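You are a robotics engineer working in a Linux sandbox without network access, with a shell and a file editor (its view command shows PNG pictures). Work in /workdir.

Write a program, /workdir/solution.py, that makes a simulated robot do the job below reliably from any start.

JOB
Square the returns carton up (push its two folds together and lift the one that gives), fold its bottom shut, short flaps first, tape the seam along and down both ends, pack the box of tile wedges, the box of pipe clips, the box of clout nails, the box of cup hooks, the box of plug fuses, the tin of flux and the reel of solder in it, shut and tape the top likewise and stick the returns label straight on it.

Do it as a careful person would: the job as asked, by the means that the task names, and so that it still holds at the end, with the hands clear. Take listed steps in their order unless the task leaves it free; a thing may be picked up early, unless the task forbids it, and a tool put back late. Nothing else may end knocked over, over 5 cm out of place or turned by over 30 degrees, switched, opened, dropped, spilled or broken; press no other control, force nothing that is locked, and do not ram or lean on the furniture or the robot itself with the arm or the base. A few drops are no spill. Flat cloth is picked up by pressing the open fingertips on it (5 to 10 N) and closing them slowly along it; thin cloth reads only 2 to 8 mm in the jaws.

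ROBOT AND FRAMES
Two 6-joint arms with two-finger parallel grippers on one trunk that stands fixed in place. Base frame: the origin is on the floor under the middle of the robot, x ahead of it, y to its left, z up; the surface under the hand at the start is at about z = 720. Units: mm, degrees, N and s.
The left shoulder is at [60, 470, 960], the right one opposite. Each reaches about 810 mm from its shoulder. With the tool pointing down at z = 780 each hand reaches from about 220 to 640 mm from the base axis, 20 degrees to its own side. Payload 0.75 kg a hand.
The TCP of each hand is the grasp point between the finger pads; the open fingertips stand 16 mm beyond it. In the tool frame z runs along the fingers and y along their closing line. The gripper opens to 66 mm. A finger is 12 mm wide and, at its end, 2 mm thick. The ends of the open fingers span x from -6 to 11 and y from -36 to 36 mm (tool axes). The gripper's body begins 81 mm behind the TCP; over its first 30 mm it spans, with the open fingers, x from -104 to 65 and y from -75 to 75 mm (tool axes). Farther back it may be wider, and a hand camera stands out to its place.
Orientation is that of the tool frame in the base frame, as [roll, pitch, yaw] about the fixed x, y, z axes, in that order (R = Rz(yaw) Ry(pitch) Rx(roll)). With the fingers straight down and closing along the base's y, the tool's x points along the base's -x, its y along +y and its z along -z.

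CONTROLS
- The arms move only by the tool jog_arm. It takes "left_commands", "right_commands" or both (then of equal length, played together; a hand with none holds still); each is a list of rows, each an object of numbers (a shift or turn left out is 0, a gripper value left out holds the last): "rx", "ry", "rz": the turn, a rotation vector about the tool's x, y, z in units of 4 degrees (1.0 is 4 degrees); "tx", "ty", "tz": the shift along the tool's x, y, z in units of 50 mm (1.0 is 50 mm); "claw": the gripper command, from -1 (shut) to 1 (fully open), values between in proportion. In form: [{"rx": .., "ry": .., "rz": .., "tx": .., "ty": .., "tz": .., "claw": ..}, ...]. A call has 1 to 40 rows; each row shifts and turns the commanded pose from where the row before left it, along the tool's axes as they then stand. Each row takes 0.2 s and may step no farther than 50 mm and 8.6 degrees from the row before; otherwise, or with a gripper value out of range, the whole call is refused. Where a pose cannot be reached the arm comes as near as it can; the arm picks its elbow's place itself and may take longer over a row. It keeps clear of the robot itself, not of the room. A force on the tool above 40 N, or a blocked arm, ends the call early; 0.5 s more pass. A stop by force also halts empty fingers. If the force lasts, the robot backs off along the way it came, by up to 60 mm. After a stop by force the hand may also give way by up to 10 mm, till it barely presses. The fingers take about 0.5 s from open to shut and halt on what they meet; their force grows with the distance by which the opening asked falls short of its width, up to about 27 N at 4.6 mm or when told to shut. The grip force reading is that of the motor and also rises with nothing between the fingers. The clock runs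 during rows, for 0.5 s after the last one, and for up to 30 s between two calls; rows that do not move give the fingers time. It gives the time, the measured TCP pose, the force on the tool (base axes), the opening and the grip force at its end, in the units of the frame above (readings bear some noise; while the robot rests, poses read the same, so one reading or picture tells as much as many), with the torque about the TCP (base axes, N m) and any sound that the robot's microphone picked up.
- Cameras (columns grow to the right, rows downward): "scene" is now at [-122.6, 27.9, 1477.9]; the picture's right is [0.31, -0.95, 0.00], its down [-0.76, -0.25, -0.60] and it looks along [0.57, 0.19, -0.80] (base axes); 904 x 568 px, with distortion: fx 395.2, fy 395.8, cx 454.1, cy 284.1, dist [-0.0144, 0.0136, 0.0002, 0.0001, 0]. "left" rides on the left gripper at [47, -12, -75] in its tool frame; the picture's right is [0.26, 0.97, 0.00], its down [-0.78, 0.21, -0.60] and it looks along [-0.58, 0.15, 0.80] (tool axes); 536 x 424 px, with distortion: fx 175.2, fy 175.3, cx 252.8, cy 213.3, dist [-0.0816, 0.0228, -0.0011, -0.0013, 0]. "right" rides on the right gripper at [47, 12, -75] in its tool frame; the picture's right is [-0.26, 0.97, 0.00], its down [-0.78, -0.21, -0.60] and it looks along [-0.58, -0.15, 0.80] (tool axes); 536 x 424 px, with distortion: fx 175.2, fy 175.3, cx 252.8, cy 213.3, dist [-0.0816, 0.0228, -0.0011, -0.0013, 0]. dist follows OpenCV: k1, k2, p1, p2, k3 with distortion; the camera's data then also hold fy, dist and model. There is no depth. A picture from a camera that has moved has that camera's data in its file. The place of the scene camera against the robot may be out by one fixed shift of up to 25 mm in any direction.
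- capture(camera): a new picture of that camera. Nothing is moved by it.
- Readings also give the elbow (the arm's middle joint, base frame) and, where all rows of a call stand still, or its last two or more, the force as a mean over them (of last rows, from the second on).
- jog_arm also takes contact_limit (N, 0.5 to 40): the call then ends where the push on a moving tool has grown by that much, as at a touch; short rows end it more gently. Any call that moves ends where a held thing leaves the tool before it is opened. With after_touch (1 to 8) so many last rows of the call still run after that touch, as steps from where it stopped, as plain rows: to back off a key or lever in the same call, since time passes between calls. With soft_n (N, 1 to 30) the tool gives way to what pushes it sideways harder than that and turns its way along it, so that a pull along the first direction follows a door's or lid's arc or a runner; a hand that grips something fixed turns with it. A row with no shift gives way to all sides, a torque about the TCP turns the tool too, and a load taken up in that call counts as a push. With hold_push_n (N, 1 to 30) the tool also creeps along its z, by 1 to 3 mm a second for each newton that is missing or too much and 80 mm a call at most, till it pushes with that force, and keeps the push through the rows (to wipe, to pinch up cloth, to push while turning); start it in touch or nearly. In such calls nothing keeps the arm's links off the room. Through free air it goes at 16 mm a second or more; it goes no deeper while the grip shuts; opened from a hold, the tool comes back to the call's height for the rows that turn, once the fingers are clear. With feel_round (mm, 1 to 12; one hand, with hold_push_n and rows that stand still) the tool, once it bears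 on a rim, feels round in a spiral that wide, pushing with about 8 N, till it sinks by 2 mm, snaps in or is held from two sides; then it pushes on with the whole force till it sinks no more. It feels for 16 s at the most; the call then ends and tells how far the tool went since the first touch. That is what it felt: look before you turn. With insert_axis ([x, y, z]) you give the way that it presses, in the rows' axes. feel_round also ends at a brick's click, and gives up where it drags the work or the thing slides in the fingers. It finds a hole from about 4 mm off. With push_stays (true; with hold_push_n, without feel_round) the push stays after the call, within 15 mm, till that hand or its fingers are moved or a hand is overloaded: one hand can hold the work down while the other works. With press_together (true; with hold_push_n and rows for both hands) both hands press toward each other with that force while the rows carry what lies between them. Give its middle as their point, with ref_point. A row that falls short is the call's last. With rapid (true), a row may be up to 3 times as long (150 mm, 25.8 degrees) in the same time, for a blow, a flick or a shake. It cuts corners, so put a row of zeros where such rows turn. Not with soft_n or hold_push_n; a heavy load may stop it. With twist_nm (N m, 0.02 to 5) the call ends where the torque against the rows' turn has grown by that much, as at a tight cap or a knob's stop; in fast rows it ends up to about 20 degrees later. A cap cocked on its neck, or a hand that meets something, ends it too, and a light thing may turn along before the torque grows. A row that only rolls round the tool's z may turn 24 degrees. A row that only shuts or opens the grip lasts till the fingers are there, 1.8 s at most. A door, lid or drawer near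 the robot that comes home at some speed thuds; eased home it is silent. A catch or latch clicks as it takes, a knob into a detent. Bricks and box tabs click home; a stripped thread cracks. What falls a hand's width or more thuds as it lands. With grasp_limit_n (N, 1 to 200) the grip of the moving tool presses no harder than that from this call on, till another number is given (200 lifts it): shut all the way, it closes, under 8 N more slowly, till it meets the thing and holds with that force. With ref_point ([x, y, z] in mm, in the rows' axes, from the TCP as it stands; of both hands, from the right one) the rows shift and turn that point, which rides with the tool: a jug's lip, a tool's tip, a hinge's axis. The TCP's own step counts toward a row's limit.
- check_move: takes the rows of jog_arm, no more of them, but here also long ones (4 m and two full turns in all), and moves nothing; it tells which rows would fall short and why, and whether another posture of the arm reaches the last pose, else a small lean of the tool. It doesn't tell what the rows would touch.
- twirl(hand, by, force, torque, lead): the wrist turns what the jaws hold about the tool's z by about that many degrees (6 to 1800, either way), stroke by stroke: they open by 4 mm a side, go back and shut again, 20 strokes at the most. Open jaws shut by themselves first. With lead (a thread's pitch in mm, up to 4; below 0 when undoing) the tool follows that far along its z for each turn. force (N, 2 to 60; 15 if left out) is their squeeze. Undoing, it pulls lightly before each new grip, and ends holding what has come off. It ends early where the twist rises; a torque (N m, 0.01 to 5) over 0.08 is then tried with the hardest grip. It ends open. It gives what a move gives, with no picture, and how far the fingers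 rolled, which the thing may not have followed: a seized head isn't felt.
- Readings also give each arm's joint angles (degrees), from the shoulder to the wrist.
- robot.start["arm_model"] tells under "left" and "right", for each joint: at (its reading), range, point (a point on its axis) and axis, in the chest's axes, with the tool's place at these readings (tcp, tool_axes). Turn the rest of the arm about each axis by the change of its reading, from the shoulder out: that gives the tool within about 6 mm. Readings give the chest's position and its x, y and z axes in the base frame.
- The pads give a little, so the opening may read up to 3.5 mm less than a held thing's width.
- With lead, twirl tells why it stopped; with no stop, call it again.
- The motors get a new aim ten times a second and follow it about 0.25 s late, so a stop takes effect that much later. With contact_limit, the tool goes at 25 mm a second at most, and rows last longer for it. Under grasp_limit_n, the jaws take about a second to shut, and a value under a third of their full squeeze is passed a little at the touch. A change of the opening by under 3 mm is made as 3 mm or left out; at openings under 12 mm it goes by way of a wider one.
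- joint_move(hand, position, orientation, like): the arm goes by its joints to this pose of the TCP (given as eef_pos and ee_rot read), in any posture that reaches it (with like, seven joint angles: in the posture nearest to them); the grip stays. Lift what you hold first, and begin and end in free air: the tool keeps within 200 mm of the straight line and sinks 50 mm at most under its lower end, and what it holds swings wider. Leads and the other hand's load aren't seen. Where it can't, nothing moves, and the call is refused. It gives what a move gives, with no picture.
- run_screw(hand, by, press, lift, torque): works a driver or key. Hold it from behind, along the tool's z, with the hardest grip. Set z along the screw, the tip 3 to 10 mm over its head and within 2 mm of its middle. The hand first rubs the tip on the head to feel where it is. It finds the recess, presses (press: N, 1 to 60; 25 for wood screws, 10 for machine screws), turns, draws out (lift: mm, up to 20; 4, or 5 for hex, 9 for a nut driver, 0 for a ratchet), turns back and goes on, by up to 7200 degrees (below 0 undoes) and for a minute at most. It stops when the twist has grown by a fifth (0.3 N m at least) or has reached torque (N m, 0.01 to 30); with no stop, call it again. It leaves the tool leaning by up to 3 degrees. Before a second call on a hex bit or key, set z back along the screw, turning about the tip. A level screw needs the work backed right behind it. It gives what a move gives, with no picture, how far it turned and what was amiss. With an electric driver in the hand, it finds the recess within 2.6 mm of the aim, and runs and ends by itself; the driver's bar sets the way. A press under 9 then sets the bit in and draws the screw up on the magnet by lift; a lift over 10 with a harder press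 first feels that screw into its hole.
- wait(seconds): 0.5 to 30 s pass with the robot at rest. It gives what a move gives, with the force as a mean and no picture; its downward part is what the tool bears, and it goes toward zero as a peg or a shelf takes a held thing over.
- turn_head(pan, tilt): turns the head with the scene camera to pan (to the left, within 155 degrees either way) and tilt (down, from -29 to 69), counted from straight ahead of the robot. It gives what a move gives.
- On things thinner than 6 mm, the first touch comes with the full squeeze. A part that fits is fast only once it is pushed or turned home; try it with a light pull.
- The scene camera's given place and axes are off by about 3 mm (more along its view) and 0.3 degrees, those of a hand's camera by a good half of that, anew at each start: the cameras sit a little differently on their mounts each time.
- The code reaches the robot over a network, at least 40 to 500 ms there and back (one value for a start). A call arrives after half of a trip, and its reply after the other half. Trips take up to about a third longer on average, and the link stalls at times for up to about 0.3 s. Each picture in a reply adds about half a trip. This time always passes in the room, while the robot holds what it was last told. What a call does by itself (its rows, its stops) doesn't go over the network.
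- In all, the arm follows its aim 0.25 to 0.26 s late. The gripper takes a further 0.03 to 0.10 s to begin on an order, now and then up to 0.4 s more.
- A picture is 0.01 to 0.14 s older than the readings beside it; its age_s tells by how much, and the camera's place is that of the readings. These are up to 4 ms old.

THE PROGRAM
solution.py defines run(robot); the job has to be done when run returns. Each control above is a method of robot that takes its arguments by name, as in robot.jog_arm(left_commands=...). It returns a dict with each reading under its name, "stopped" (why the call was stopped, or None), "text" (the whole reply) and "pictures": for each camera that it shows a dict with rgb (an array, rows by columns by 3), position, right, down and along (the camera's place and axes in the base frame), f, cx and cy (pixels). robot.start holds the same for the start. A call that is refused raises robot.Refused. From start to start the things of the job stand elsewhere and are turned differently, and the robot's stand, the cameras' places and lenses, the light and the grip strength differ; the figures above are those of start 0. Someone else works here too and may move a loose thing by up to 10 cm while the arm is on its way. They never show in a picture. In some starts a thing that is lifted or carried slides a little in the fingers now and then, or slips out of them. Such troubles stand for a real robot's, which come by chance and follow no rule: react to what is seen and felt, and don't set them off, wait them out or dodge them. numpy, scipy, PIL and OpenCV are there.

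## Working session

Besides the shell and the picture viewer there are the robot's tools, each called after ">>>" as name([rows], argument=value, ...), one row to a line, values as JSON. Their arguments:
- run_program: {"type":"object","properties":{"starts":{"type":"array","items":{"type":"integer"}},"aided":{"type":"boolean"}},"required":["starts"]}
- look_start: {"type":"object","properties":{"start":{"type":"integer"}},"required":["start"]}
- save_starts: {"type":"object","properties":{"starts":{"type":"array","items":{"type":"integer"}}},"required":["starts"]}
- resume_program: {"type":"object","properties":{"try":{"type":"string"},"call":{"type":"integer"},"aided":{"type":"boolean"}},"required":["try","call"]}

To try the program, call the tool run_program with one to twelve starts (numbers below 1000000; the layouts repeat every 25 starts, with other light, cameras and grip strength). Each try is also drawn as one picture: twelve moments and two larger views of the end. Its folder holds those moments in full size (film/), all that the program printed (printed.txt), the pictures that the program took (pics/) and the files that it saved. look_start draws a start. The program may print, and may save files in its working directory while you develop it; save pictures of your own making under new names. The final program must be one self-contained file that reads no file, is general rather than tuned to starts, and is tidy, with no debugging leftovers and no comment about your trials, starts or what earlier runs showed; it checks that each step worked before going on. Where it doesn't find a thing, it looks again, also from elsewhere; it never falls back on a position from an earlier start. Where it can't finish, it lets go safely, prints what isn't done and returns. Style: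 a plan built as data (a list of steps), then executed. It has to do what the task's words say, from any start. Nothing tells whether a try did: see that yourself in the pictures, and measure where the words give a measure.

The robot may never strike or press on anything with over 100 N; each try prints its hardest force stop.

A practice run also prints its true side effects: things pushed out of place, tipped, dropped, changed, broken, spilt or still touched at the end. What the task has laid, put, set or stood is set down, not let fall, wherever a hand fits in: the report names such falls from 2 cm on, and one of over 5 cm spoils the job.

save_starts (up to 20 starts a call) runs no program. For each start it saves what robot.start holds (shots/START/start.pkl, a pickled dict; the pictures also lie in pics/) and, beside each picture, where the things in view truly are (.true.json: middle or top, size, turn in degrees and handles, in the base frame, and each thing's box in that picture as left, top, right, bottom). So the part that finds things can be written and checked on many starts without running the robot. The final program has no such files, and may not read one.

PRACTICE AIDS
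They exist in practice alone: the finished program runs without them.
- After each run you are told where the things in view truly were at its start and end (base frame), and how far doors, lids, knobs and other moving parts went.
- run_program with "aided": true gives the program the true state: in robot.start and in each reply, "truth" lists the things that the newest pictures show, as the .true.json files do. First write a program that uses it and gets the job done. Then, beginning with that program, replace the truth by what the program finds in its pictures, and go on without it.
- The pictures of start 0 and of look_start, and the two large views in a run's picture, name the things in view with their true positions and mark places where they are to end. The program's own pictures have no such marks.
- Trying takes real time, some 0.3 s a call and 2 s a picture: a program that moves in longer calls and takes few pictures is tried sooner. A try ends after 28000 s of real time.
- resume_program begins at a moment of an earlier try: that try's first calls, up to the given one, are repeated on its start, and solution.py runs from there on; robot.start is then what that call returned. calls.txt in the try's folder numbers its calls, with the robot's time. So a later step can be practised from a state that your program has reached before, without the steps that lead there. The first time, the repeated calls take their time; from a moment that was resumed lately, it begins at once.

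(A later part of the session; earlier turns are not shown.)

```bash
cd /workdir; ls; wc -l src/*.py; ls tries 2>/dev/null | tail -5
```

```text
old
pics
runs
shots
solution.py
src
start0
w
x
   208 src/a_geom.py
   253 src/b_motion.py
   198 src/c_sight.py
   269 src/d_space.py
    92 src/dev.py
    58 src/e_carton.py
    88 src/f_looks.py
   195 src/g_eyes.py
   257 src/h_bench.py
   300 src/i_wares.py
   275 src/j_tube.py
   193 src/k_flaps.py
   157 src/l_tape.py
   110 src/m_label.py
    96 src/z_plan.py
  2749 total
```

```bash
cd /workdir; cat src/k_flaps.py
```

```text
# ---------------------------------------------------------------- folding flaps

# A crease springs back by two fifths, so a short flap is tucked far in to stay out of the long flaps' way.
TUCKED, HELD, SPRUNG = 140, 105, 53


def flap_stations(carton, flap, way, blocks, along=0, later=()):
    """Shut fingers on a flap, for each fold, reach from the crease, gap and force of a way. They end clear of later blocks.

    Fingers that push an upright flap overhang it and bear on its edge. That presses the light carton down."""
    hinge = carton.hinge(flap)
    leans, tilts, rolls = family(range(-20, 61, 10), range(-60, 61, 10), range(0, 360, 90)).T
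    R = hinge.R @ np.array([rot_x(tilt) @ rot_y(lean) @ DOWN @ rot_z(roll) for lean, tilt, roll in zip(leans, tilts, rolls)])
    stations, centring = [], 50 * (flap in LONG) * np.sin(np.radians(tilts))[:, None] * hinge.R[:, 1]
    for fold, reach, gap, force in way:
        axes, board = carton.flap(flap, fold), [carton.flap_block(flap, fold)]
        avoid = [*carton.blocks(but=[flap]), *blocks, *(board if gap > 20 else ()), *(later if fold == way[-1][0] else ())]
        aside = way[-1][0] == 0 or flap in LONG and fold == 90
        barred = leans > (10 * (fold > 20) if flap == RIGHT else -10) if force and fold < 40 else (leans < 30) & aside
        stations.append(Station(tips_at(axes @ (4 + gap, along, reach) + centring, R), SHUT, -force * axes.R[:, 0], avoid, board,
                                np.where(barred, np.inf, np.abs(tilts) / 100 + np.minimum(rolls, 1) * (way[-1][0] == TUCKED))))
    return stations


def folding(flap, last):
    """The way of fingers that fold a flap. Where the flap comes to lie on something, they end pressing the carton down."""
    reaches, forces = {90: ((55, 55), (3, 8, 9, 18)), HELD: ((60, 30), (2, 4.5, 7, 15)), TUCKED: ((64, 45), (2, 4.5, 5, 5.5))}[last]
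    folds = [*range(0, 90, 15), *np.linspace(90, last, 4 if flap in SHORT else 1)]
    way = [(fold, np.interp(fold, (55, 100), reaches), 12 * (fold == 0), np.interp(fold, (0, 15, 80, last), forces)) for fold in folds]
    return [(0, reaches[0], gap, 0) for gap in (55, 35)] + way


def check_folded(bench, side, flap, fold):
    """Feels whether a hand has got its flap as far as it should."""
    out, _, up = bench.carton.hinge(flap).local(bench.arms[side].pose @ (TIP * Z))
    if not -16 < math.degrees(math.atan2(4 - out, up)) % 360 - fold < (12 if flap in LONG else 25):
        raise Trouble('a flap does not go down')


def check_unmoved(bench, view):
    """Fingers that went their way have folded the flaps, unless the carton has gone with them."""
    before = bench.carton.pose
    bench.follow_carton(view)
    if norm(bench.carton.pose.p - before.p) > 30:
        raise Trouble('the carton has slid away from the fingers')


def fold_short_flaps(bench, last, along=0, later=()):
    """Tucks the near flap in and folds the far one, and holds them till their creases have set. Returns the hands' paths.

    Hands that sink between the long flaps sway a little, to slip off an edge that they may have met."""
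    carton = bench.carton
    paths = with_room(bench, lambda blocks: bench.plan_both(
        flap_stations(carton, NEAR, folding(NEAR, TUCKED), blocks),
        flap_stations(carton, FAR, folding(FAR, last), blocks, along, later), turn=15))
    bench.reach_for(*paths)
    bench.tread(paths, 1, -2, 6)
    bench.follow(6, **{path.side: [moved(path.side, path.knots[-3:-2], sway * carton.pose.R[:, 1])[0] for sway in (11, -11, 0)]
                       for path in paths[:1 + (last == TUCKED)]})
    bench.tread(paths, -2, None, 6)
    check_folded(bench, 'left', NEAR, TUCKED)
    check_folded(bench, 'right', FAR, last)
    bench.call('wait', seconds=26)
    return paths


def sweep(carton, flap):
    return [carton.flap_block(flap, fold) for fold in range(15, 91, 15)]


def fold_long_flaps(bench, way_out):
    """The left hand folds its flap and holds the carton by it. The right one then takes a way out and folds the other."""
    carton, paths = bench.carton, []
    for side, flap, later in (('left', LEFT, sweep(carton, RIGHT)), ('right', RIGHT, ())):
        if side == 'right':
            bench.follow(10, right=way_out)
        carton.folds.update(dict.fromkeys(SHORT, 90))
        paths.append(bench.plan(side, flap_stations(carton, flap, folding(flap, 90), bench.things(), 0, later), turn=15))
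        bench.reach_for(paths[-1])
        bench.tread(paths[-1:], 1, None, 6)
        check_folded(bench, side, flap, 90)
        if side == 'left':
            carton.folds[LEFT] = 90
            bench.follow_carton(bench.capture('scene'))
        carton.folds[flap] = SPRUNG
    bench.call('wait', seconds=25)
    for path in paths[::-1]:
        bench.retreat(path)
        bench.rest(path.side)
    check_unmoved(bench, bench.look())


def fold_bottom(bench):
    """The empty carton needs a finger behind it while the first long flap is pushed."""
    carton = bench.carton
    bench.review()
    if carton.folds[NEAR] == 0:
        bench.retreat(*fold_short_flaps(bench, TUCKED))
        carton.folds.update(dict.fromkeys(SHORT, 90))
        check_unmoved(bench, bench.look())
    backing = bench.plan('right', flap_stations(carton, RIGHT, [(0, 30, gap, 0) for gap in (45, 22, -1)], bench.things()))
    bench.reach_for(backing)
    bench.tread([backing], 1, None, 6)
    fold_long_flaps(bench, backing.knots[::-1])


def fold_top(bench):
    """Over the wares only the near short flap can be tucked in; the far one is held down till a long flap covers it."""
    carton, way_out = bench.carton, []
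    keep_site(bench)
    if carton.folds[LEFT] == 0:
        near, far = fold_short_flaps(bench, HELD, -35, sweep(carton, LEFT))
        bench.retreat(near)
        way_out = slack(far.knots[-1:])
        for shift in ((0, 0, 35), (-5, 10, 25), (-5, 10, 30), (0, 10, 30)):
            way_out += moved('right', way_out[-1:], carton.pose.R @ shift)
    fold_long_flaps(bench, way_out)


def check_flaps(bench):
    if min(bench.sight_carton(bench.look(), shaped=True).shape) < 20:
        raise Trouble('a long flap has not kept its fold')


# ---------------------------------------------------------------- moving the carton between both hands

def squeezing_paths(bench, blocks, height, start, way, force):
    """Open fingertips press on both long walls and take the axes between them from a start along a way."""
    hull = bench.carton.hull()
    moments = [(start, 35, 0), (start, 10, 0), *((axes, 0, force) for axes in (start, *way)), (way[-1], 10, 0), (way[-1], 35, 0)]
    slopes, rolls = family(range(-50, 51, 10), (0, 180)).T

    def stations(s):
        R = np.array([rot_x(s * slope) @ frame(-s * Y, y=X) @ rot_z(roll) for slope, roll in zip(slopes, rolls)])
        return [Station(axes @ tips_at((0, s * (HALF_WIDTH + 2 + gap), 0), R), OPEN, -s * push * axes.R[:, 1], blocks + [TOP],
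                        [Block(axes.ahead(hull.half[2] - height), hull.half)], np.abs(slopes) / 60)
                for axes, gap, push in moments]

    return bench.plan_both(stations(-1), stations(1), turn=26 if len(way) > 4 else None)


def turn_over(bench):
    carton, site, height = bench.carton, work_sites(bench)[1], 105

    def paths_for(blocks):
        start, end = carton.pose.shifted(height * Z), site.shifted((carton.top - height) * Z)
        plans = []
        for sense in (1, -1):
            way = [start.shifted(up * Z) for up in (40, 80)]
            way += [carton.pose.toward(site, angle / 180) @ Pose(215 * Z, rot_y(sense * angle)) for angle in range(0, 181, 15)]
            way += [end @ Pose(up * Z, rot_y(180)) for up in (90, 50, 15, -2)]
            with suppress(OutOfReach):
                plans.append(squeezing_paths(bench, blocks, height, start, way, 12))
        if not plans:
            raise OutOfReach('the hands cannot turn the carton over')
        return min(plans, key=lambda paths: sum(path.cost for path in paths))

    bench.review()
    make_room(bench, ground(Carton(site, UPRIGHT).body(), 15))
    paths = with_room(bench, paths_for)
    bench.reach_for(*paths)
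    bench.tread(paths, 1, None, 10, 4)
    bench.carton = Carton(site, UPRIGHT)
    bench.reserved = joined(ground(bench.carton.body(), 35), *(ground(box, 45) for box in bench.gun.blocks()))


def slide(bench, site):
    start, end = bench.carton.pose.shifted(75 * Z), site.shifted(75 * Z)
    paths = squeezing_paths(bench, bench.things(), 75, start, [start.toward(end, 0.5), end], 14)
    bench.reach_for(*paths)
    bench.tread(paths, 1, None, 8, 4)
    bench.carton.pose = site


def off_site(bench, number, leeway):
    site, pose = work_sites(bench)[number], bench.carton.pose
    return norm(site.p - pose.p) > leeway or site.angle_to(pose) > leeway / 3


def keep_site(bench, number=2):
    """Slides the upright carton to one of its sites, unless it stands there."""
    bench.review()
    if off_site(bench, number, 25):
        slide(bench, work_sites(bench)[number])
        bench.review()


def check_site(bench, number):
    bench.review()
    if off_site(bench, number, 45):
        raise Trouble('the carton does not stand where it should')
```

```bash
cd /workdir; cat src/d_space.py
```

```text
# ---------------------------------------------------------------- keeping clear

Block = namedtuple('Block', 'pose half')


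def block(pose, low, high):
    """The box between two corners that are given in a pose's axes."""
    low, high = vec(*low), vec(*high)
    return Block(Pose(pose @ ((low + high) / 2), pose.R), np.abs(high - low) / 2)


def balls_on(low, high, radius=5, gap=13):
    """Balls (x, y, z, radius) that line the faces of a box."""
    ticks = [np.linspace(a + radius, b - radius, max(2, math.ceil((b - a - 2 * radius) / gap) + 1))
             for a, b in zip(low, high)]
    return np.array([[*p, radius] for p in itertools.product(*ticks) if any(c in (t[0], t[-1]) for c, t in zip(p, ticks))])


def finger_balls():
    balls = []
    for z in (14.5, 10, 4, -3, -11, -20, -30, -42, -55, -68):
        back = min(TIP - z, 61)
        inner, outer, wide = 0.087 * back, 2 + 0.41 * back, np.interp(back, (0, 61), (8.5, 30))
        radius = min((outer - inner) / 2, 6)
        across = np.linspace(radius - wide, wide - radius, math.ceil(2 * (wide - radius) / (4 + radius)) + 1)
        balls += [[x + 2.5, y, z, radius] for x in across for y in {round(inner + radius, 1), round(outer - radius, 1)}]
    return np.array(balls)


FINGER = finger_balls()
PALM = np.vstack([balls_on((-30, -75, -104), (25, 75, -79), 7, 16), balls_on((-104, -25, -140), (-30, 25, -92), 8, 18),
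                  balls_on((30, -28, -98), (65, 28, -72), 7, 16), [[0, 0, z, 36] for z in (-130, -160, -200)]])
TOP, SLAB = block(WORLD, (100, -1000, 0), (1200, 1000, TABLE)), block(WORLD, (-300, -700, 770), (175, 700, 830))
FURNITURE = [TOP, SLAB]


LIMB_RADII = vec(36, 36, 36, 36, 36, 38, 45, 52, 40, 30, 30, 30)
Balls = namedtuple('Balls', 'centres radii')


def arm_balls(side, tool, q, opening, load):
    """Balls that cover an arm, or a stack of them: first the fingers and what they hold, then the hand and links."""
    finger = FINGER + (0, opening / 2, 0, 0)
    hand = np.vstack([finger, finger * (1, -1, 1, 1), load.balls, PALM])
    yaw, lean = np.radians(-SIGN[side] * q[..., 0]), np.radians(q[..., 1] + UPPER_BEND)
    upper = UPPER * np.array([np.cos(yaw) * np.sin(lean), np.sin(yaw) * np.sin(lean), np.cos(lean)]).T[..., None, :]
    elbow, wrist, f = SHOULDER[side] + upper, tool.ahead(-HAND).p[..., None, :], np.linspace(0, 1, 8)[:, None]
    centres = [tool.p[..., None, :] + hand[:, :3] @ tool.R.swapaxes(-1, -2), wrist + f * (elbow - wrist),
               elbow - f[1:5] * upper]
    return Balls(np.concatenate(centres, -2).astype(np.float32), np.append(hand[:, 3], LIMB_RADII).astype(np.float32))


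def gap_to_blocks(balls, blocks):
    gap = np.full(balls.centres.shape[:-2], 100.0)
    points = balls.centres.reshape(-1, 3)
    low, high = points.min(0) - 80, points.max(0) + 80
    for pose, half in blocks:
        extent = np.abs(pose.R) @ half
        if np.all(pose.p + extent > low) and np.all(pose.p - extent < high):
            beyond = np.abs(np.float32(pose.R.T) @ points.T - np.float32(pose.p @ pose.R)[:, None]) - np.float32(half)[:, None]
            apart = np.sqrt((np.maximum(beyond, 0) ** 2).sum(0)) + np.minimum(beyond.max(0), 0)
            gap = np.minimum(gap, (apart.reshape(balls.centres.shape[:-1]) - balls.radii).min(-1))
    return gap


def screens(box, eye, points):
    """Whether a block lies between an eye and each of some points."""
    start = box.pose.local(eye)
    ray = box.pose.local(points) - start + 1e-9
    enter, leave = np.sort([(side * box.half - start) / ray for side in (-1, 1)], 0)
    return np.maximum(enter.max(-1), 0) < np.minimum(leave.min(-1), 1)


def joined(*rooms):
    return Balls(*map(np.concatenate, zip(*rooms)))


def coarse(balls):
    """An arm's balls with only every third one of the hand."""
    some = np.r_[0:len(balls.radii) - 15:3, -15:0]
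    return Balls(balls.centres[..., some, :], balls.radii[some])


def gap_between(balls, others):
    centres, radii = coarse(balls)
    apart = (distance.cdist(centres.reshape(-1, 3), others.centres) - others.radii).min(1)
    return (apart.reshape(centres.shape[:-1]) - radii).min(-1)


def other(side):
    return SIDES[1 - SIDES.index(side)]


def route(side, start, goal, room):
    """Joint angles to pass on a way from start to goal. room(q) tells the arm's clearance."""
    ends = min(room(start), 25) - 1, min(room(goal), 25) - 1

    def length(a, b):
        return norm((a - b) * (6, 5, 4, 2, 2, 1))

    def clear(a, b):
        fractions = np.linspace(0, 1, 2 + int(length(a, b) / 14))
        path = (a + f * (b - a) for f in sorted(fractions, key=lambda v: (v * 7.3) % 1))
        return all(room(q) >= min(25, ends[0] + length(q, start) / 8, ends[1] + length(q, goal) / 8) for q in path)

    if clear(start, goal):
        return [goal]
    random = np.random.default_rng(0)
    f = random.uniform(-0.1, 1.1, (900, 1)) + random.normal(0, 0.2, (900, 6))
    vias = start + f * (goal - start) + random.normal((0, -12, -8, 0, 0, 0), (20, 18, 18, 15, 25, 10), (900, 6))
    vias = sorted((q for q in vias if margin(q) > 6 and q[2] > 25), key=lambda q: length(start, q) + length(q, goal))
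    out, back = [], []
    for via in vias:
        if room(via) < 30 or links(side, via).tool.p[0] < 120:
            continue
        reached, leads_on = clear(start, via), clear(via, goal)
        if reached and leads_on:
            return [via, goal]
        for pair in [(via, b) for b in back[:6]] * reached + [(a, via) for a in out[:6]] * leads_on:
            if clear(*pair):
                return [*pair, goal]
        out += [via] * reached
        back += [via] * leads_on
    raise OutOfReach(f'the {side} hand finds no free way')


def strain(q):
    """How near joint angles come to their limits, to a straight elbow and to a straight wrist."""
    spare, elbow = margin(q), np.nan_to_num(q[..., 2]) - UPPER_BEND
    cost = np.maximum(0, 1 - spare / 12) + 2 * np.maximum(0, 1 - elbow / 40) ** 2
    cost += 0.5 * np.maximum(0, 1 - np.abs(np.nan_to_num(q[..., 4])) / 15)
    return np.where((spare < 2.5) | (elbow < 14), np.inf, cost)


Station = namedtuple('Station', 'poses opening push avoid touch cost', defaults=(NO_PUSH, (), (), 0.0))
Path = namedtuple('Path', 'side knots picks cost room')


def picked(stations, picks):
    return [s._replace(poses=Pose(s.poses.p[picks], s.poses.R[picks]), cost=0.0) for s in stations]


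class Pilot(Rig):
    """The robot, with a sense of the room that its arms need."""

    def balls(self, side, q=None, opening=None, load=None):
        arm = self.arms[side]
        q = arm.aim if q is None else q
        return arm_balls(side, arm.true_pose(q), q, arm.opening if opening is None else opening, load or arm.load)

    def swept(self, side, knots=(Knot(None),), load=None):
        """The room that an arm takes as it stands, or at all of some knots."""
        return joined(*(coarse(self.balls(side, knot.q, knot.opening, load)) for knot in knots))

    def room_at(self, side, station, picks, q, load, partner):
        balls = arm_balls(side, Pose(station.poses.p[picks], station.poses.R[picks]), q, station.opening, load)
        body = Balls(balls.centres[:, -len(PALM) - len(LIMB_RADII):], balls.radii[-len(PALM) - len(LIMB_RADII):])
        gaps = [gap_to_blocks(balls, [*station.avoid, SLAB]), gap_to_blocks(body, [*station.touch, TOP])]
        return np.min(gaps if partner is None else [*gaps, gap_between(balls, partner) - 15], 0)

    def costs(self, side, stations, want, turn, stay, load, partners):
        """Dynamic programming over the stations' poses and both wrist postures."""
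        arm, total, before, trail = self.arms[side], None, None, []
        for station, partner in zip(stations, partners):
            count = len(station.poses.p)
            q, axes = arm.options(station.poses).reshape(-1, 6), np.tile(station.poses.R.reshape(-1, 9), (2, 1))
            own = (strain(q).reshape(2, -1) + station.cost).ravel()
            live = np.flatnonzero(own < np.inf)
            if total is None:
                apart = np.abs(q[live] - arm.aim)
                reach, came = 0.02 * apart.sum(1) + np.where(stay & (apart.max(1) > 40), np.inf, 0), live
            else:
                was, was_q, was_axes = before
                barred = distance.cdist(q[live], was_q, 'chebyshev') > 40
                if turn is None:
                    barred |= live[:, None] % count != was % count
                else:
                    barred |= axes[live] @ was_axes.T < 1 + 2 * cos_sin(turn)[0]
                step = np.where(barred, np.inf, total + 0.04 * distance.cdist(q[live], was_q))
                reach, came = step.min(1), step.argmin(1)
            keep = reach < np.inf
            if not keep.any():
                raise OutOfReach(f'the {side} hand cannot reach {station.poses.p[0].round()}')
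            live, reach, came = live[keep], reach[keep], came[keep]
            picks, back = np.unique(live % count, return_inverse=True)
            room = self.room_at(side, station, picks, q[picks], load, partner)[back]
            keep = room > 0
            if not keep.any():
                raise OutOfReach(f'the {side} hand finds no room at {station.poses.p[0].round()}')
            live, room = live[keep], room[keep]
            total = reach[keep] + own[live] + 4 * np.maximum(0, 1 - room / want) ** 2
            before = live, q[live], axes[live]
            trail.append((live % count, q[live], came[keep], room))
        return total, trail

    def plan(self, side, stations, want=12, turn=None, stay=False, load=None, beside=None):
        """The best path that takes one pose from each station.

        The whole arm keeps clear of a station's blocks to avoid, and all but the fingers and their load of those to
        touch, if it can by want mm. From station to station the tool turns by turn degrees at most; without turn it
        takes the same pick at all of them. With stay the path begins near the present joint angles. The other arm
        takes the room that beside lists, station by station (None for none), or else stands as it does."""
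        partners = beside or [self.swept(other(side))]
        partners = partners + partners[-1:] * len(stations)
        total, trail = self.costs(side, stations, want, turn, stay, load or self.arms[side].load, partners)
        at, knots, picks, room = total.argmin(), [], [], math.inf
        for station, (pick, q, came, gap) in zip(stations[::-1], trail[::-1]):
            knots.insert(0, Knot(q[at], station.opening, station.push))
            picks.insert(0, pick[at])
            room, at = min(room, gap[at]), came[at]
        return Path(side, knots, picks, total.min() / len(stations), room)

    def rate(self, side, stations, want=12, beside=None):
        """For each pick, the cost of the path that takes it at all stations; infinite where there is none."""
        rates = np.full(len(stations[0].poses.p), np.inf)
        try:
            total, trail = self.costs(side, stations, want, None, False, NO_LOAD, [beside] * len(stations))
        except OutOfReach:
            return rates
        np.minimum.at(rates, trail[-1][0], total / len(stations))
        return rates

    def plan_both(self, left, right, **how):
        """Paths that both hands pass side by side, station by station."""
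        stations = {'left': left, 'right': right}
        for side in SIDES:
            first = self.plan(side, stations[side], beside=[None], **how)
            taken = [self.swept(side, [knot]) for knot in first.knots]
            try:
                second = self.plan(other(side), stations[other(side)], beside=taken, **how)
            except OutOfReach:
                if side == SIDES[-1]:
                    raise
                continue
            return sorted((first, second), key=lambda path: path.side)

    def travel(self, side, goal, blocks):
        """Takes an arm through free air to the given joint angles."""
        arm, partner = self.arms[side], self.swept(other(side))
        if np.abs(goal - arm.aim).max() < 0.1:
            return

        def room(q):
            balls = self.balls(side, q)
            if arm.load.up is not None and (arm.true_pose(q).R @ arm.load.up)[2] < -0.25:
                return -1
            return min(gap_to_blocks(balls, [*blocks, *FURNITURE]), gap_between(balls, partner) - 15)

        step, turn = (25, 4) if arm.load.weight else (40, 7)
        self.follow(step, turn, **{side: [Knot(q) for q in route(side, arm.aim, goal, room)]})
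        arm.trail = [goal]
        arm.learn()

    def approach(self, path, blocks):
        """Brings a hand to the beginning of its path."""
        side, (q, opening, _) = path.side, path.knots[0]
        self.travel(side, q, blocks)
        if opening != self.arms[side].opening:
            self.grip(**{side: opening})

    def tread(self, paths, first, end, step, turn=6):
        """Takes hands along a part of their paths, side by side."""
        self.follow(step, turn, **{path.side: path.knots[first:end] for path in paths})

    def retreat(self, *paths):
        """Takes hands back along their paths without pushing."""
        self.follow(14, **{path.side: slack(path.knots[::-1]) for path in paths})
```

```bash
cd /workdir; cat src/h_bench.py
```

```text
# ---------------------------------------------------------------- the things on the table

class Thing:
    """A thing on the table: its looks, the boxes that it fills, the hand on its side and where to search for it."""

    def __init__(self, name, parts, boxes, side, area, yaws):
        self.name, self.parts, self.boxes, self.side, self.area, self.yaws = name, parts, boxes, side, area, yaws
        self.middle = np.concatenate([part.points for part in parts]).mean(0)
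        self.pose, self.near, self.setting = None, None, parts

    def lose(self):
        """Forgets the pose, but not the whereabouts."""
        if self.pose:
            self.pose, self.near = None, self.pose.p

    def blocks(self, pose=None):
        return [block(pose or self.pose, low, high) for low, high in self.boxes]


class Ware(Thing):
    """One of the things to pack. Its pose lies under its middle, with x along its length."""

    def __init__(self, name, size, looks, paint):
        self.size, self.round, self.slot = vec(*size), looks is not box_parts, None
        half = self.size / 2 * (0.9 if self.round else 1)
        super().__init__(name, looks(size, paint), [((-half[0], -half[1], 0), (half[0], half[1], size[2]))], 'left',
                         ((170, -340), (780, 520)), range(0, 180, 15))
        self.grip, self.opening = max(size[2] - 20, 9), min(size[1] + 16, OPEN)
        self.setting = amid_table(self.parts)


WARES = [('box of tile wedges', (75, 50, 36), box_parts, 'yellow'), ('box of pipe clips', (75, 48, 34), box_parts, 'blue'),
         ('box of clout nails', (70, 45, 32), box_parts, 'orange'), ('box of cup hooks', (70, 45, 28), box_parts, 'green'),
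         ('box of plug fuses', (60, 40, 22), box_parts, 'purple'), ('tin of flux', (52, 52, 34), tin_parts, 'red'),
         ('reel of solder', (52, 52, 28), reel_parts, 'dark')]
REST = vec(0, -20, 112, 0, 88, 0)
HAND_CAMERA = vec(47, 0, -75)
ALL_OVER = ((250, 300), (250, 120), (520, 300), (540, 60), (540, -160), (280, -300))
POOR, LEAFLET_LEAN = 0.15, 30


class Bench(Pilot):
    """The robot and what it has seen on its table."""

    def __init__(self, robot):
        super().__init__(robot)
        self.wares = [Ware(*row) for row in WARES]
        self.gun = Thing('tape gun', GUN_PARTS, [((-60, -12, 0), (80, 12, 45)), ((76, -30, 0), (188, 80, 56)),
                                                 ((180, -48, 0), (249, 10, 56))],
                         'right', ((140, -700), (640, -160)), range(-48, 49, 6))
        self.label = Thing('returns label', LABEL_PARTS, [((-57, -60, 0), (84, 60, LABEL_LIFT + 1))],
                           'right', ((400, -620), (820, -60)), range(-54, 55, 6))
        self.carton = self.reserved = self.gun_home = self.label_grip = None
        self.low, self.high = vec(175, -900), vec(700, 900)
        self.guards = [block(WORLD, (175, -900, TABLE), (900, 900, 815)), block(WORLD, (690, -600, TABLE), (900, 600, 1020))]

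    def loose(self, but=None):
        """The wares that lie on the table."""
        return [ware for ware in self.wares if ware.pose and ware.slot is None and ware is not but]

    def fixtures(self, but=None):
        known = [thing for thing in (self.gun, self.label) if thing.pose and thing is not but]
        return self.guards + [box for thing in known for box in thing.blocks()]

    def things(self, but=None):
        return self.fixtures(but) + [box for ware in self.loose(but) for box in ware.blocks()]

    def obstacles(self, but=None):
        return self.things(but) + ([self.carton.hull()] if self.carton else [])

    def reach_for(self, *paths):
        for path in paths:
            self.approach(path, self.obstacles())

    def rest(self, *sides):
        for side in sides or SIDES:
            self.travel(side, REST, self.obstacles())
            if not self.arms[side].exact and not self.arms[side].load.weight:
                self.pin(side)

    def capture(self, camera):
        return View(self, camera, self.call('capture', camera=camera)['pictures'][camera])

    def look(self):
        """A picture of the table with the arms out of the way."""
        self.rest()
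        return self.capture('scene')

    def peek(self, side, point, toward=None):
        """A picture of a point from a hand camera near it, if need be from a given side of it."""
        poses = []
        for bearing, slope in family(range(0, 360, 30), (35, 55, 80)):
            back = rot_z(bearing) @ rot_y(-slope) @ X
            hidden = screens(self.carton.hull(), point + 230 * back, point + 25 * back)
            if back @ toward > 0.45 if toward is not None else not hidden:
                turns = [frame(-back, x=X + 0.01) @ rot_z(roll) @ rot_y(45) for roll in range(0, 360, 30)]
                poses += [Pose(point + 230 * back - R @ HAND_CAMERA, R) for R in turns]
        self.reach_for(self.plan(side, [Station(stack(poses), OPEN, NO_PUSH, self.obstacles() + [TOP])], want=30))
        return self.capture(side)

    def look_at(self, *spots):
        """Pictures of spots on the table, each from the nearer hand that can get there."""
        views = []
        for x, y in spots:
            for side in SIDES if y > 0 else SIDES[::-1]:
                with suppress(OutOfReach):
                    views.append(self.peek(side, vec(x, y, TABLE + 20)))
                    self.rest(side)
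                    break
        return views

    def sight(self, thing, views, pose=None, slack=6, size=110):
        """How a thing suits the best of some pictures, near a pose or else near where it was last seen."""
        pose, views = pose or thing.pose, [view.behind(self.carton.hull()) for view in views]
        return fit(lambda: thing.parts, best_views(views, pose @ thing.middle, 4), pose, slack=slack, size=size)

    def find(self, thing, views):
        """Searches some pictures for a thing, round its whereabouts if they are known. Tells whether it showed."""
        thing.lose()
        area = thing.area if thing.near is None else (thing.near[:2] - 135, thing.near[:2] + 135)
        views, taken, fits = [view.behind(self.carton.hull()) for view in views], self.obstacles()[len(self.guards):], []
        for pose in search(thing.parts, views, *area, thing.yaws, 20):
            if gap_to_blocks(Balls((pose @ thing.middle)[None], np.zeros(1)), taken) > 12:
                pose = self.sight(thing, views, pose, slack=12, size=70).pose
                patches, _ = patches_for(thing.setting, best_views(views, pose.p, 9), pose, 0, 70)
                fits.append(verdict(patches, thing.setting, pose))
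        fits = [f for f in fits if f.seen > 0.45 and f.quality > POOR]
        if fits:
            thing.pose = self.sight(thing, views, max(fits, key=lambda f: f.merit).pose, slack=4).pose
        return bool(fits)

    def find_again(self, thing, view):
        """Searches a picture for a thing, then one from a hand at its whereabouts, and at last the whole table."""
        if self.find(thing, [view]) or thing.near is not None and self.find(thing, [view, *self.look_at(thing.near[:2])]):
            return
        near, thing.near = thing.near, None
        if not self.find(thing, [view, *self.look_at(*ALL_OVER)]):
            thing.near = near
            raise Trouble(f'the {thing.name} is nowhere to be seen')

    def review(self, *things):
        """Looks whether the carton and some things, or else all unpacked wares, are still where they were."""
        view = self.look()
        self.follow_carton(view)
        things = things or [ware for ware in self.wares if ware.slot is None]
        for thing in things:
            seen = thing.pose and self.sight(thing, [view])
            if seen and seen.seen > 0.6 and seen.quality < POOR:
                thing.lose()
            elif seen and seen.seen > 0.6 and norm(seen.pose.p - thing.pose.p) > 6:
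                thing.pose = seen.pose
        for thing in things:
            if not thing.pose:
                self.find_again(thing, view)
        return view

    def check_from_hand(self, thing, side):
        """Refits a thing's pose from the hand that hovers at it."""
        view = self.capture(side)
        seen = self.sight(thing, [view], size=150)
        if seen.quality < POOR or norm(seen.pose.p - thing.pose.p) > 25:
            self.find(thing, [view])
            raise Trouble(f'the {thing.name} is not where it was')
        thing.pose = seen.pose

    def sight_carton(self, view, pose=None, shaped=False):
        """How the carton suits a picture. With shaped, the long flaps' folds are fitted too."""
        carton = self.carton
        if isinstance(carton, Tube):
            return fit(tube_parts, [view], pose or carton.pose, (carton.angle,), size=260)
        shape = [carton.folds[flap] for flap in LONG] if shaped else ()
        return fit(lambda *folds: carton_parts(carton.top, {**carton.folds, **dict(zip(LONG, folds))}), [view],
                   pose or carton.pose, shape, size=260)

    def follow_carton(self, view, shaped=False):
        """Updates the carton from a picture; it may have been shifted."""
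        carton = self.carton
        seen = self.sight_carton(view, shaped=shaped)
        if seen.quality < 0.72:
            tries = [self.sight_carton(view, carton.pose @ slid(*shift, 0), shaped) for shift in family((-60, 60), (-60, 60))]
            seen = max([seen, *tries], key=lambda f: f.weight)
        if seen.quality < 0.6:
            raise Trouble('the carton does not look as it should')
        carton.pose = seen.pose
        if isinstance(carton, Tube):
            carton.angle = max(abs(seen.shape[0]), 2)
        else:
            carton.folds.update(zip(LONG, np.clip(seen.shape, 0, 90)))


# ---------------------------------------------------------------- getting ready

SURVEY = np.array([[25, -10, 145, 70, 45, 15], [-5, -15, 150, 100, 30, -110], [55, 25, 120, 75, -65, -45],
                   [30, -10, 130, 160, 35, 40], [35, 40, 55, 165, -85, 150], [20, 0, 100, 50, 55, 140],
                   [70, 10, 125, -80, 80, 120], [65, 10, 130, -80, 40, 0], [70, 20, 115, -60, 95, -40],
                   [40, 15, 60, -5, 95, 10], [10, 45, 70, 85, 90, -30], [5, -5, 110, -50, 35, -60]], float)


def survey(bench):
    """Calibrates arms and cameras on pictures from many postures, and finds every thing in them."""
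    bench.call('turn_head', pan=-5, tilt=52)
    views = [bench.look()]
    for side in SIDES:
        for q in SURVEY:
            bench.travel(side, q, bench.obstacles())
            views.append(bench.capture(side))
        bench.rest(side)
    matches = find_matches(views)
    if calibrate(bench, views, matches) < 500:
        raise Trouble('the pictures have too little in common')
    for camera in ('scene', *SIDES):
        bench.whites[camera] = table_colour([view for view in views if view.camera == camera])
    views[0] = bench.look()
    bench.carton = Tube(search(tube_parts(2), views[:1], (220, -240), (560, 160), range(-40, 41, 5), 1)[0], 2)
    bench.follow_carton(views[0])
    for thing in (bench.label, bench.gun, *bench.wares):
        if not bench.find(thing, [view for view in views if view.camera != other(thing.side)]):
            bench.find_again(thing, views[0])
    level(bench, views)
    take_stock(bench, triangulated(views, matches))


def take_stock(bench, spots):
    """Notes the gun's place, how far the table is known to reach and, from spots on it, where the leaflet leans."""
    spread = np.concatenate([corners(box) for box in bench.obstacles()[len(bench.guards):]])[:, :2]
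    x, _, z = spots[np.all(np.abs(spots - (800, 100, 880)) < (240, 200, 100), axis=1)].T
    foot = np.median(x - (z - TABLE) * math.tan(math.radians(LEAFLET_LEAN))) if len(x) > 30 else spread[:, 0].max() - 60
    bench.low, bench.high = spread.min(0), vec(foot - 15, spread[:, 1].max())
    bench.guards = [block(Pose(vec(foot - 10, 0, TABLE), rot_y(LEAFLET_LEAN)), (0, bench.label.pose.p[1] + 90, 0), (200, 600, 330))]
    bench.gun_home = bench.gun.pose


def level(bench, views):
    """Corrects the heights of arms and cameras, so that the wares are seen to stand on the table."""
    close = [view for view in views if view.camera == 'left']
    lift = np.median([fit(lambda up, parts=ware.parts: [part._replace(points=part.points + up * Z) for part in parts],
                          best_views(close, ware.pose @ ware.middle, 7), ware.pose, (0,), slack=6, size=110).shape[0]
                      for ware in bench.wares])
    for shift in (bench.left.base, bench.right.base, bench.head_shift):
        shift[2] -= np.clip(lift, -8, 8)
    for view in views:
        view.place()
    for thing in (bench.label, bench.gun, *bench.wares):
        thing.pose = bench.sight(thing, [view for view in views if view.camera != other(thing.side)], slack=4).pose


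def check_survey(bench):
    bench.review(bench.label, bench.gun, *bench.wares)


def work_sites(bench):
    """Where the carton stands to have its bottom shut, to be packed and to have its top shut."""
    x = bench.low[0] + 125
    packing = on_table(max(x, 345), np.interp(x, (345, 420), (-25, 20)), np.interp(x, (345, 420), (160, 150)))
    return on_table(max(x, 380), -80, 165), packing, on_table(max(x, 412), -55, 152)
```

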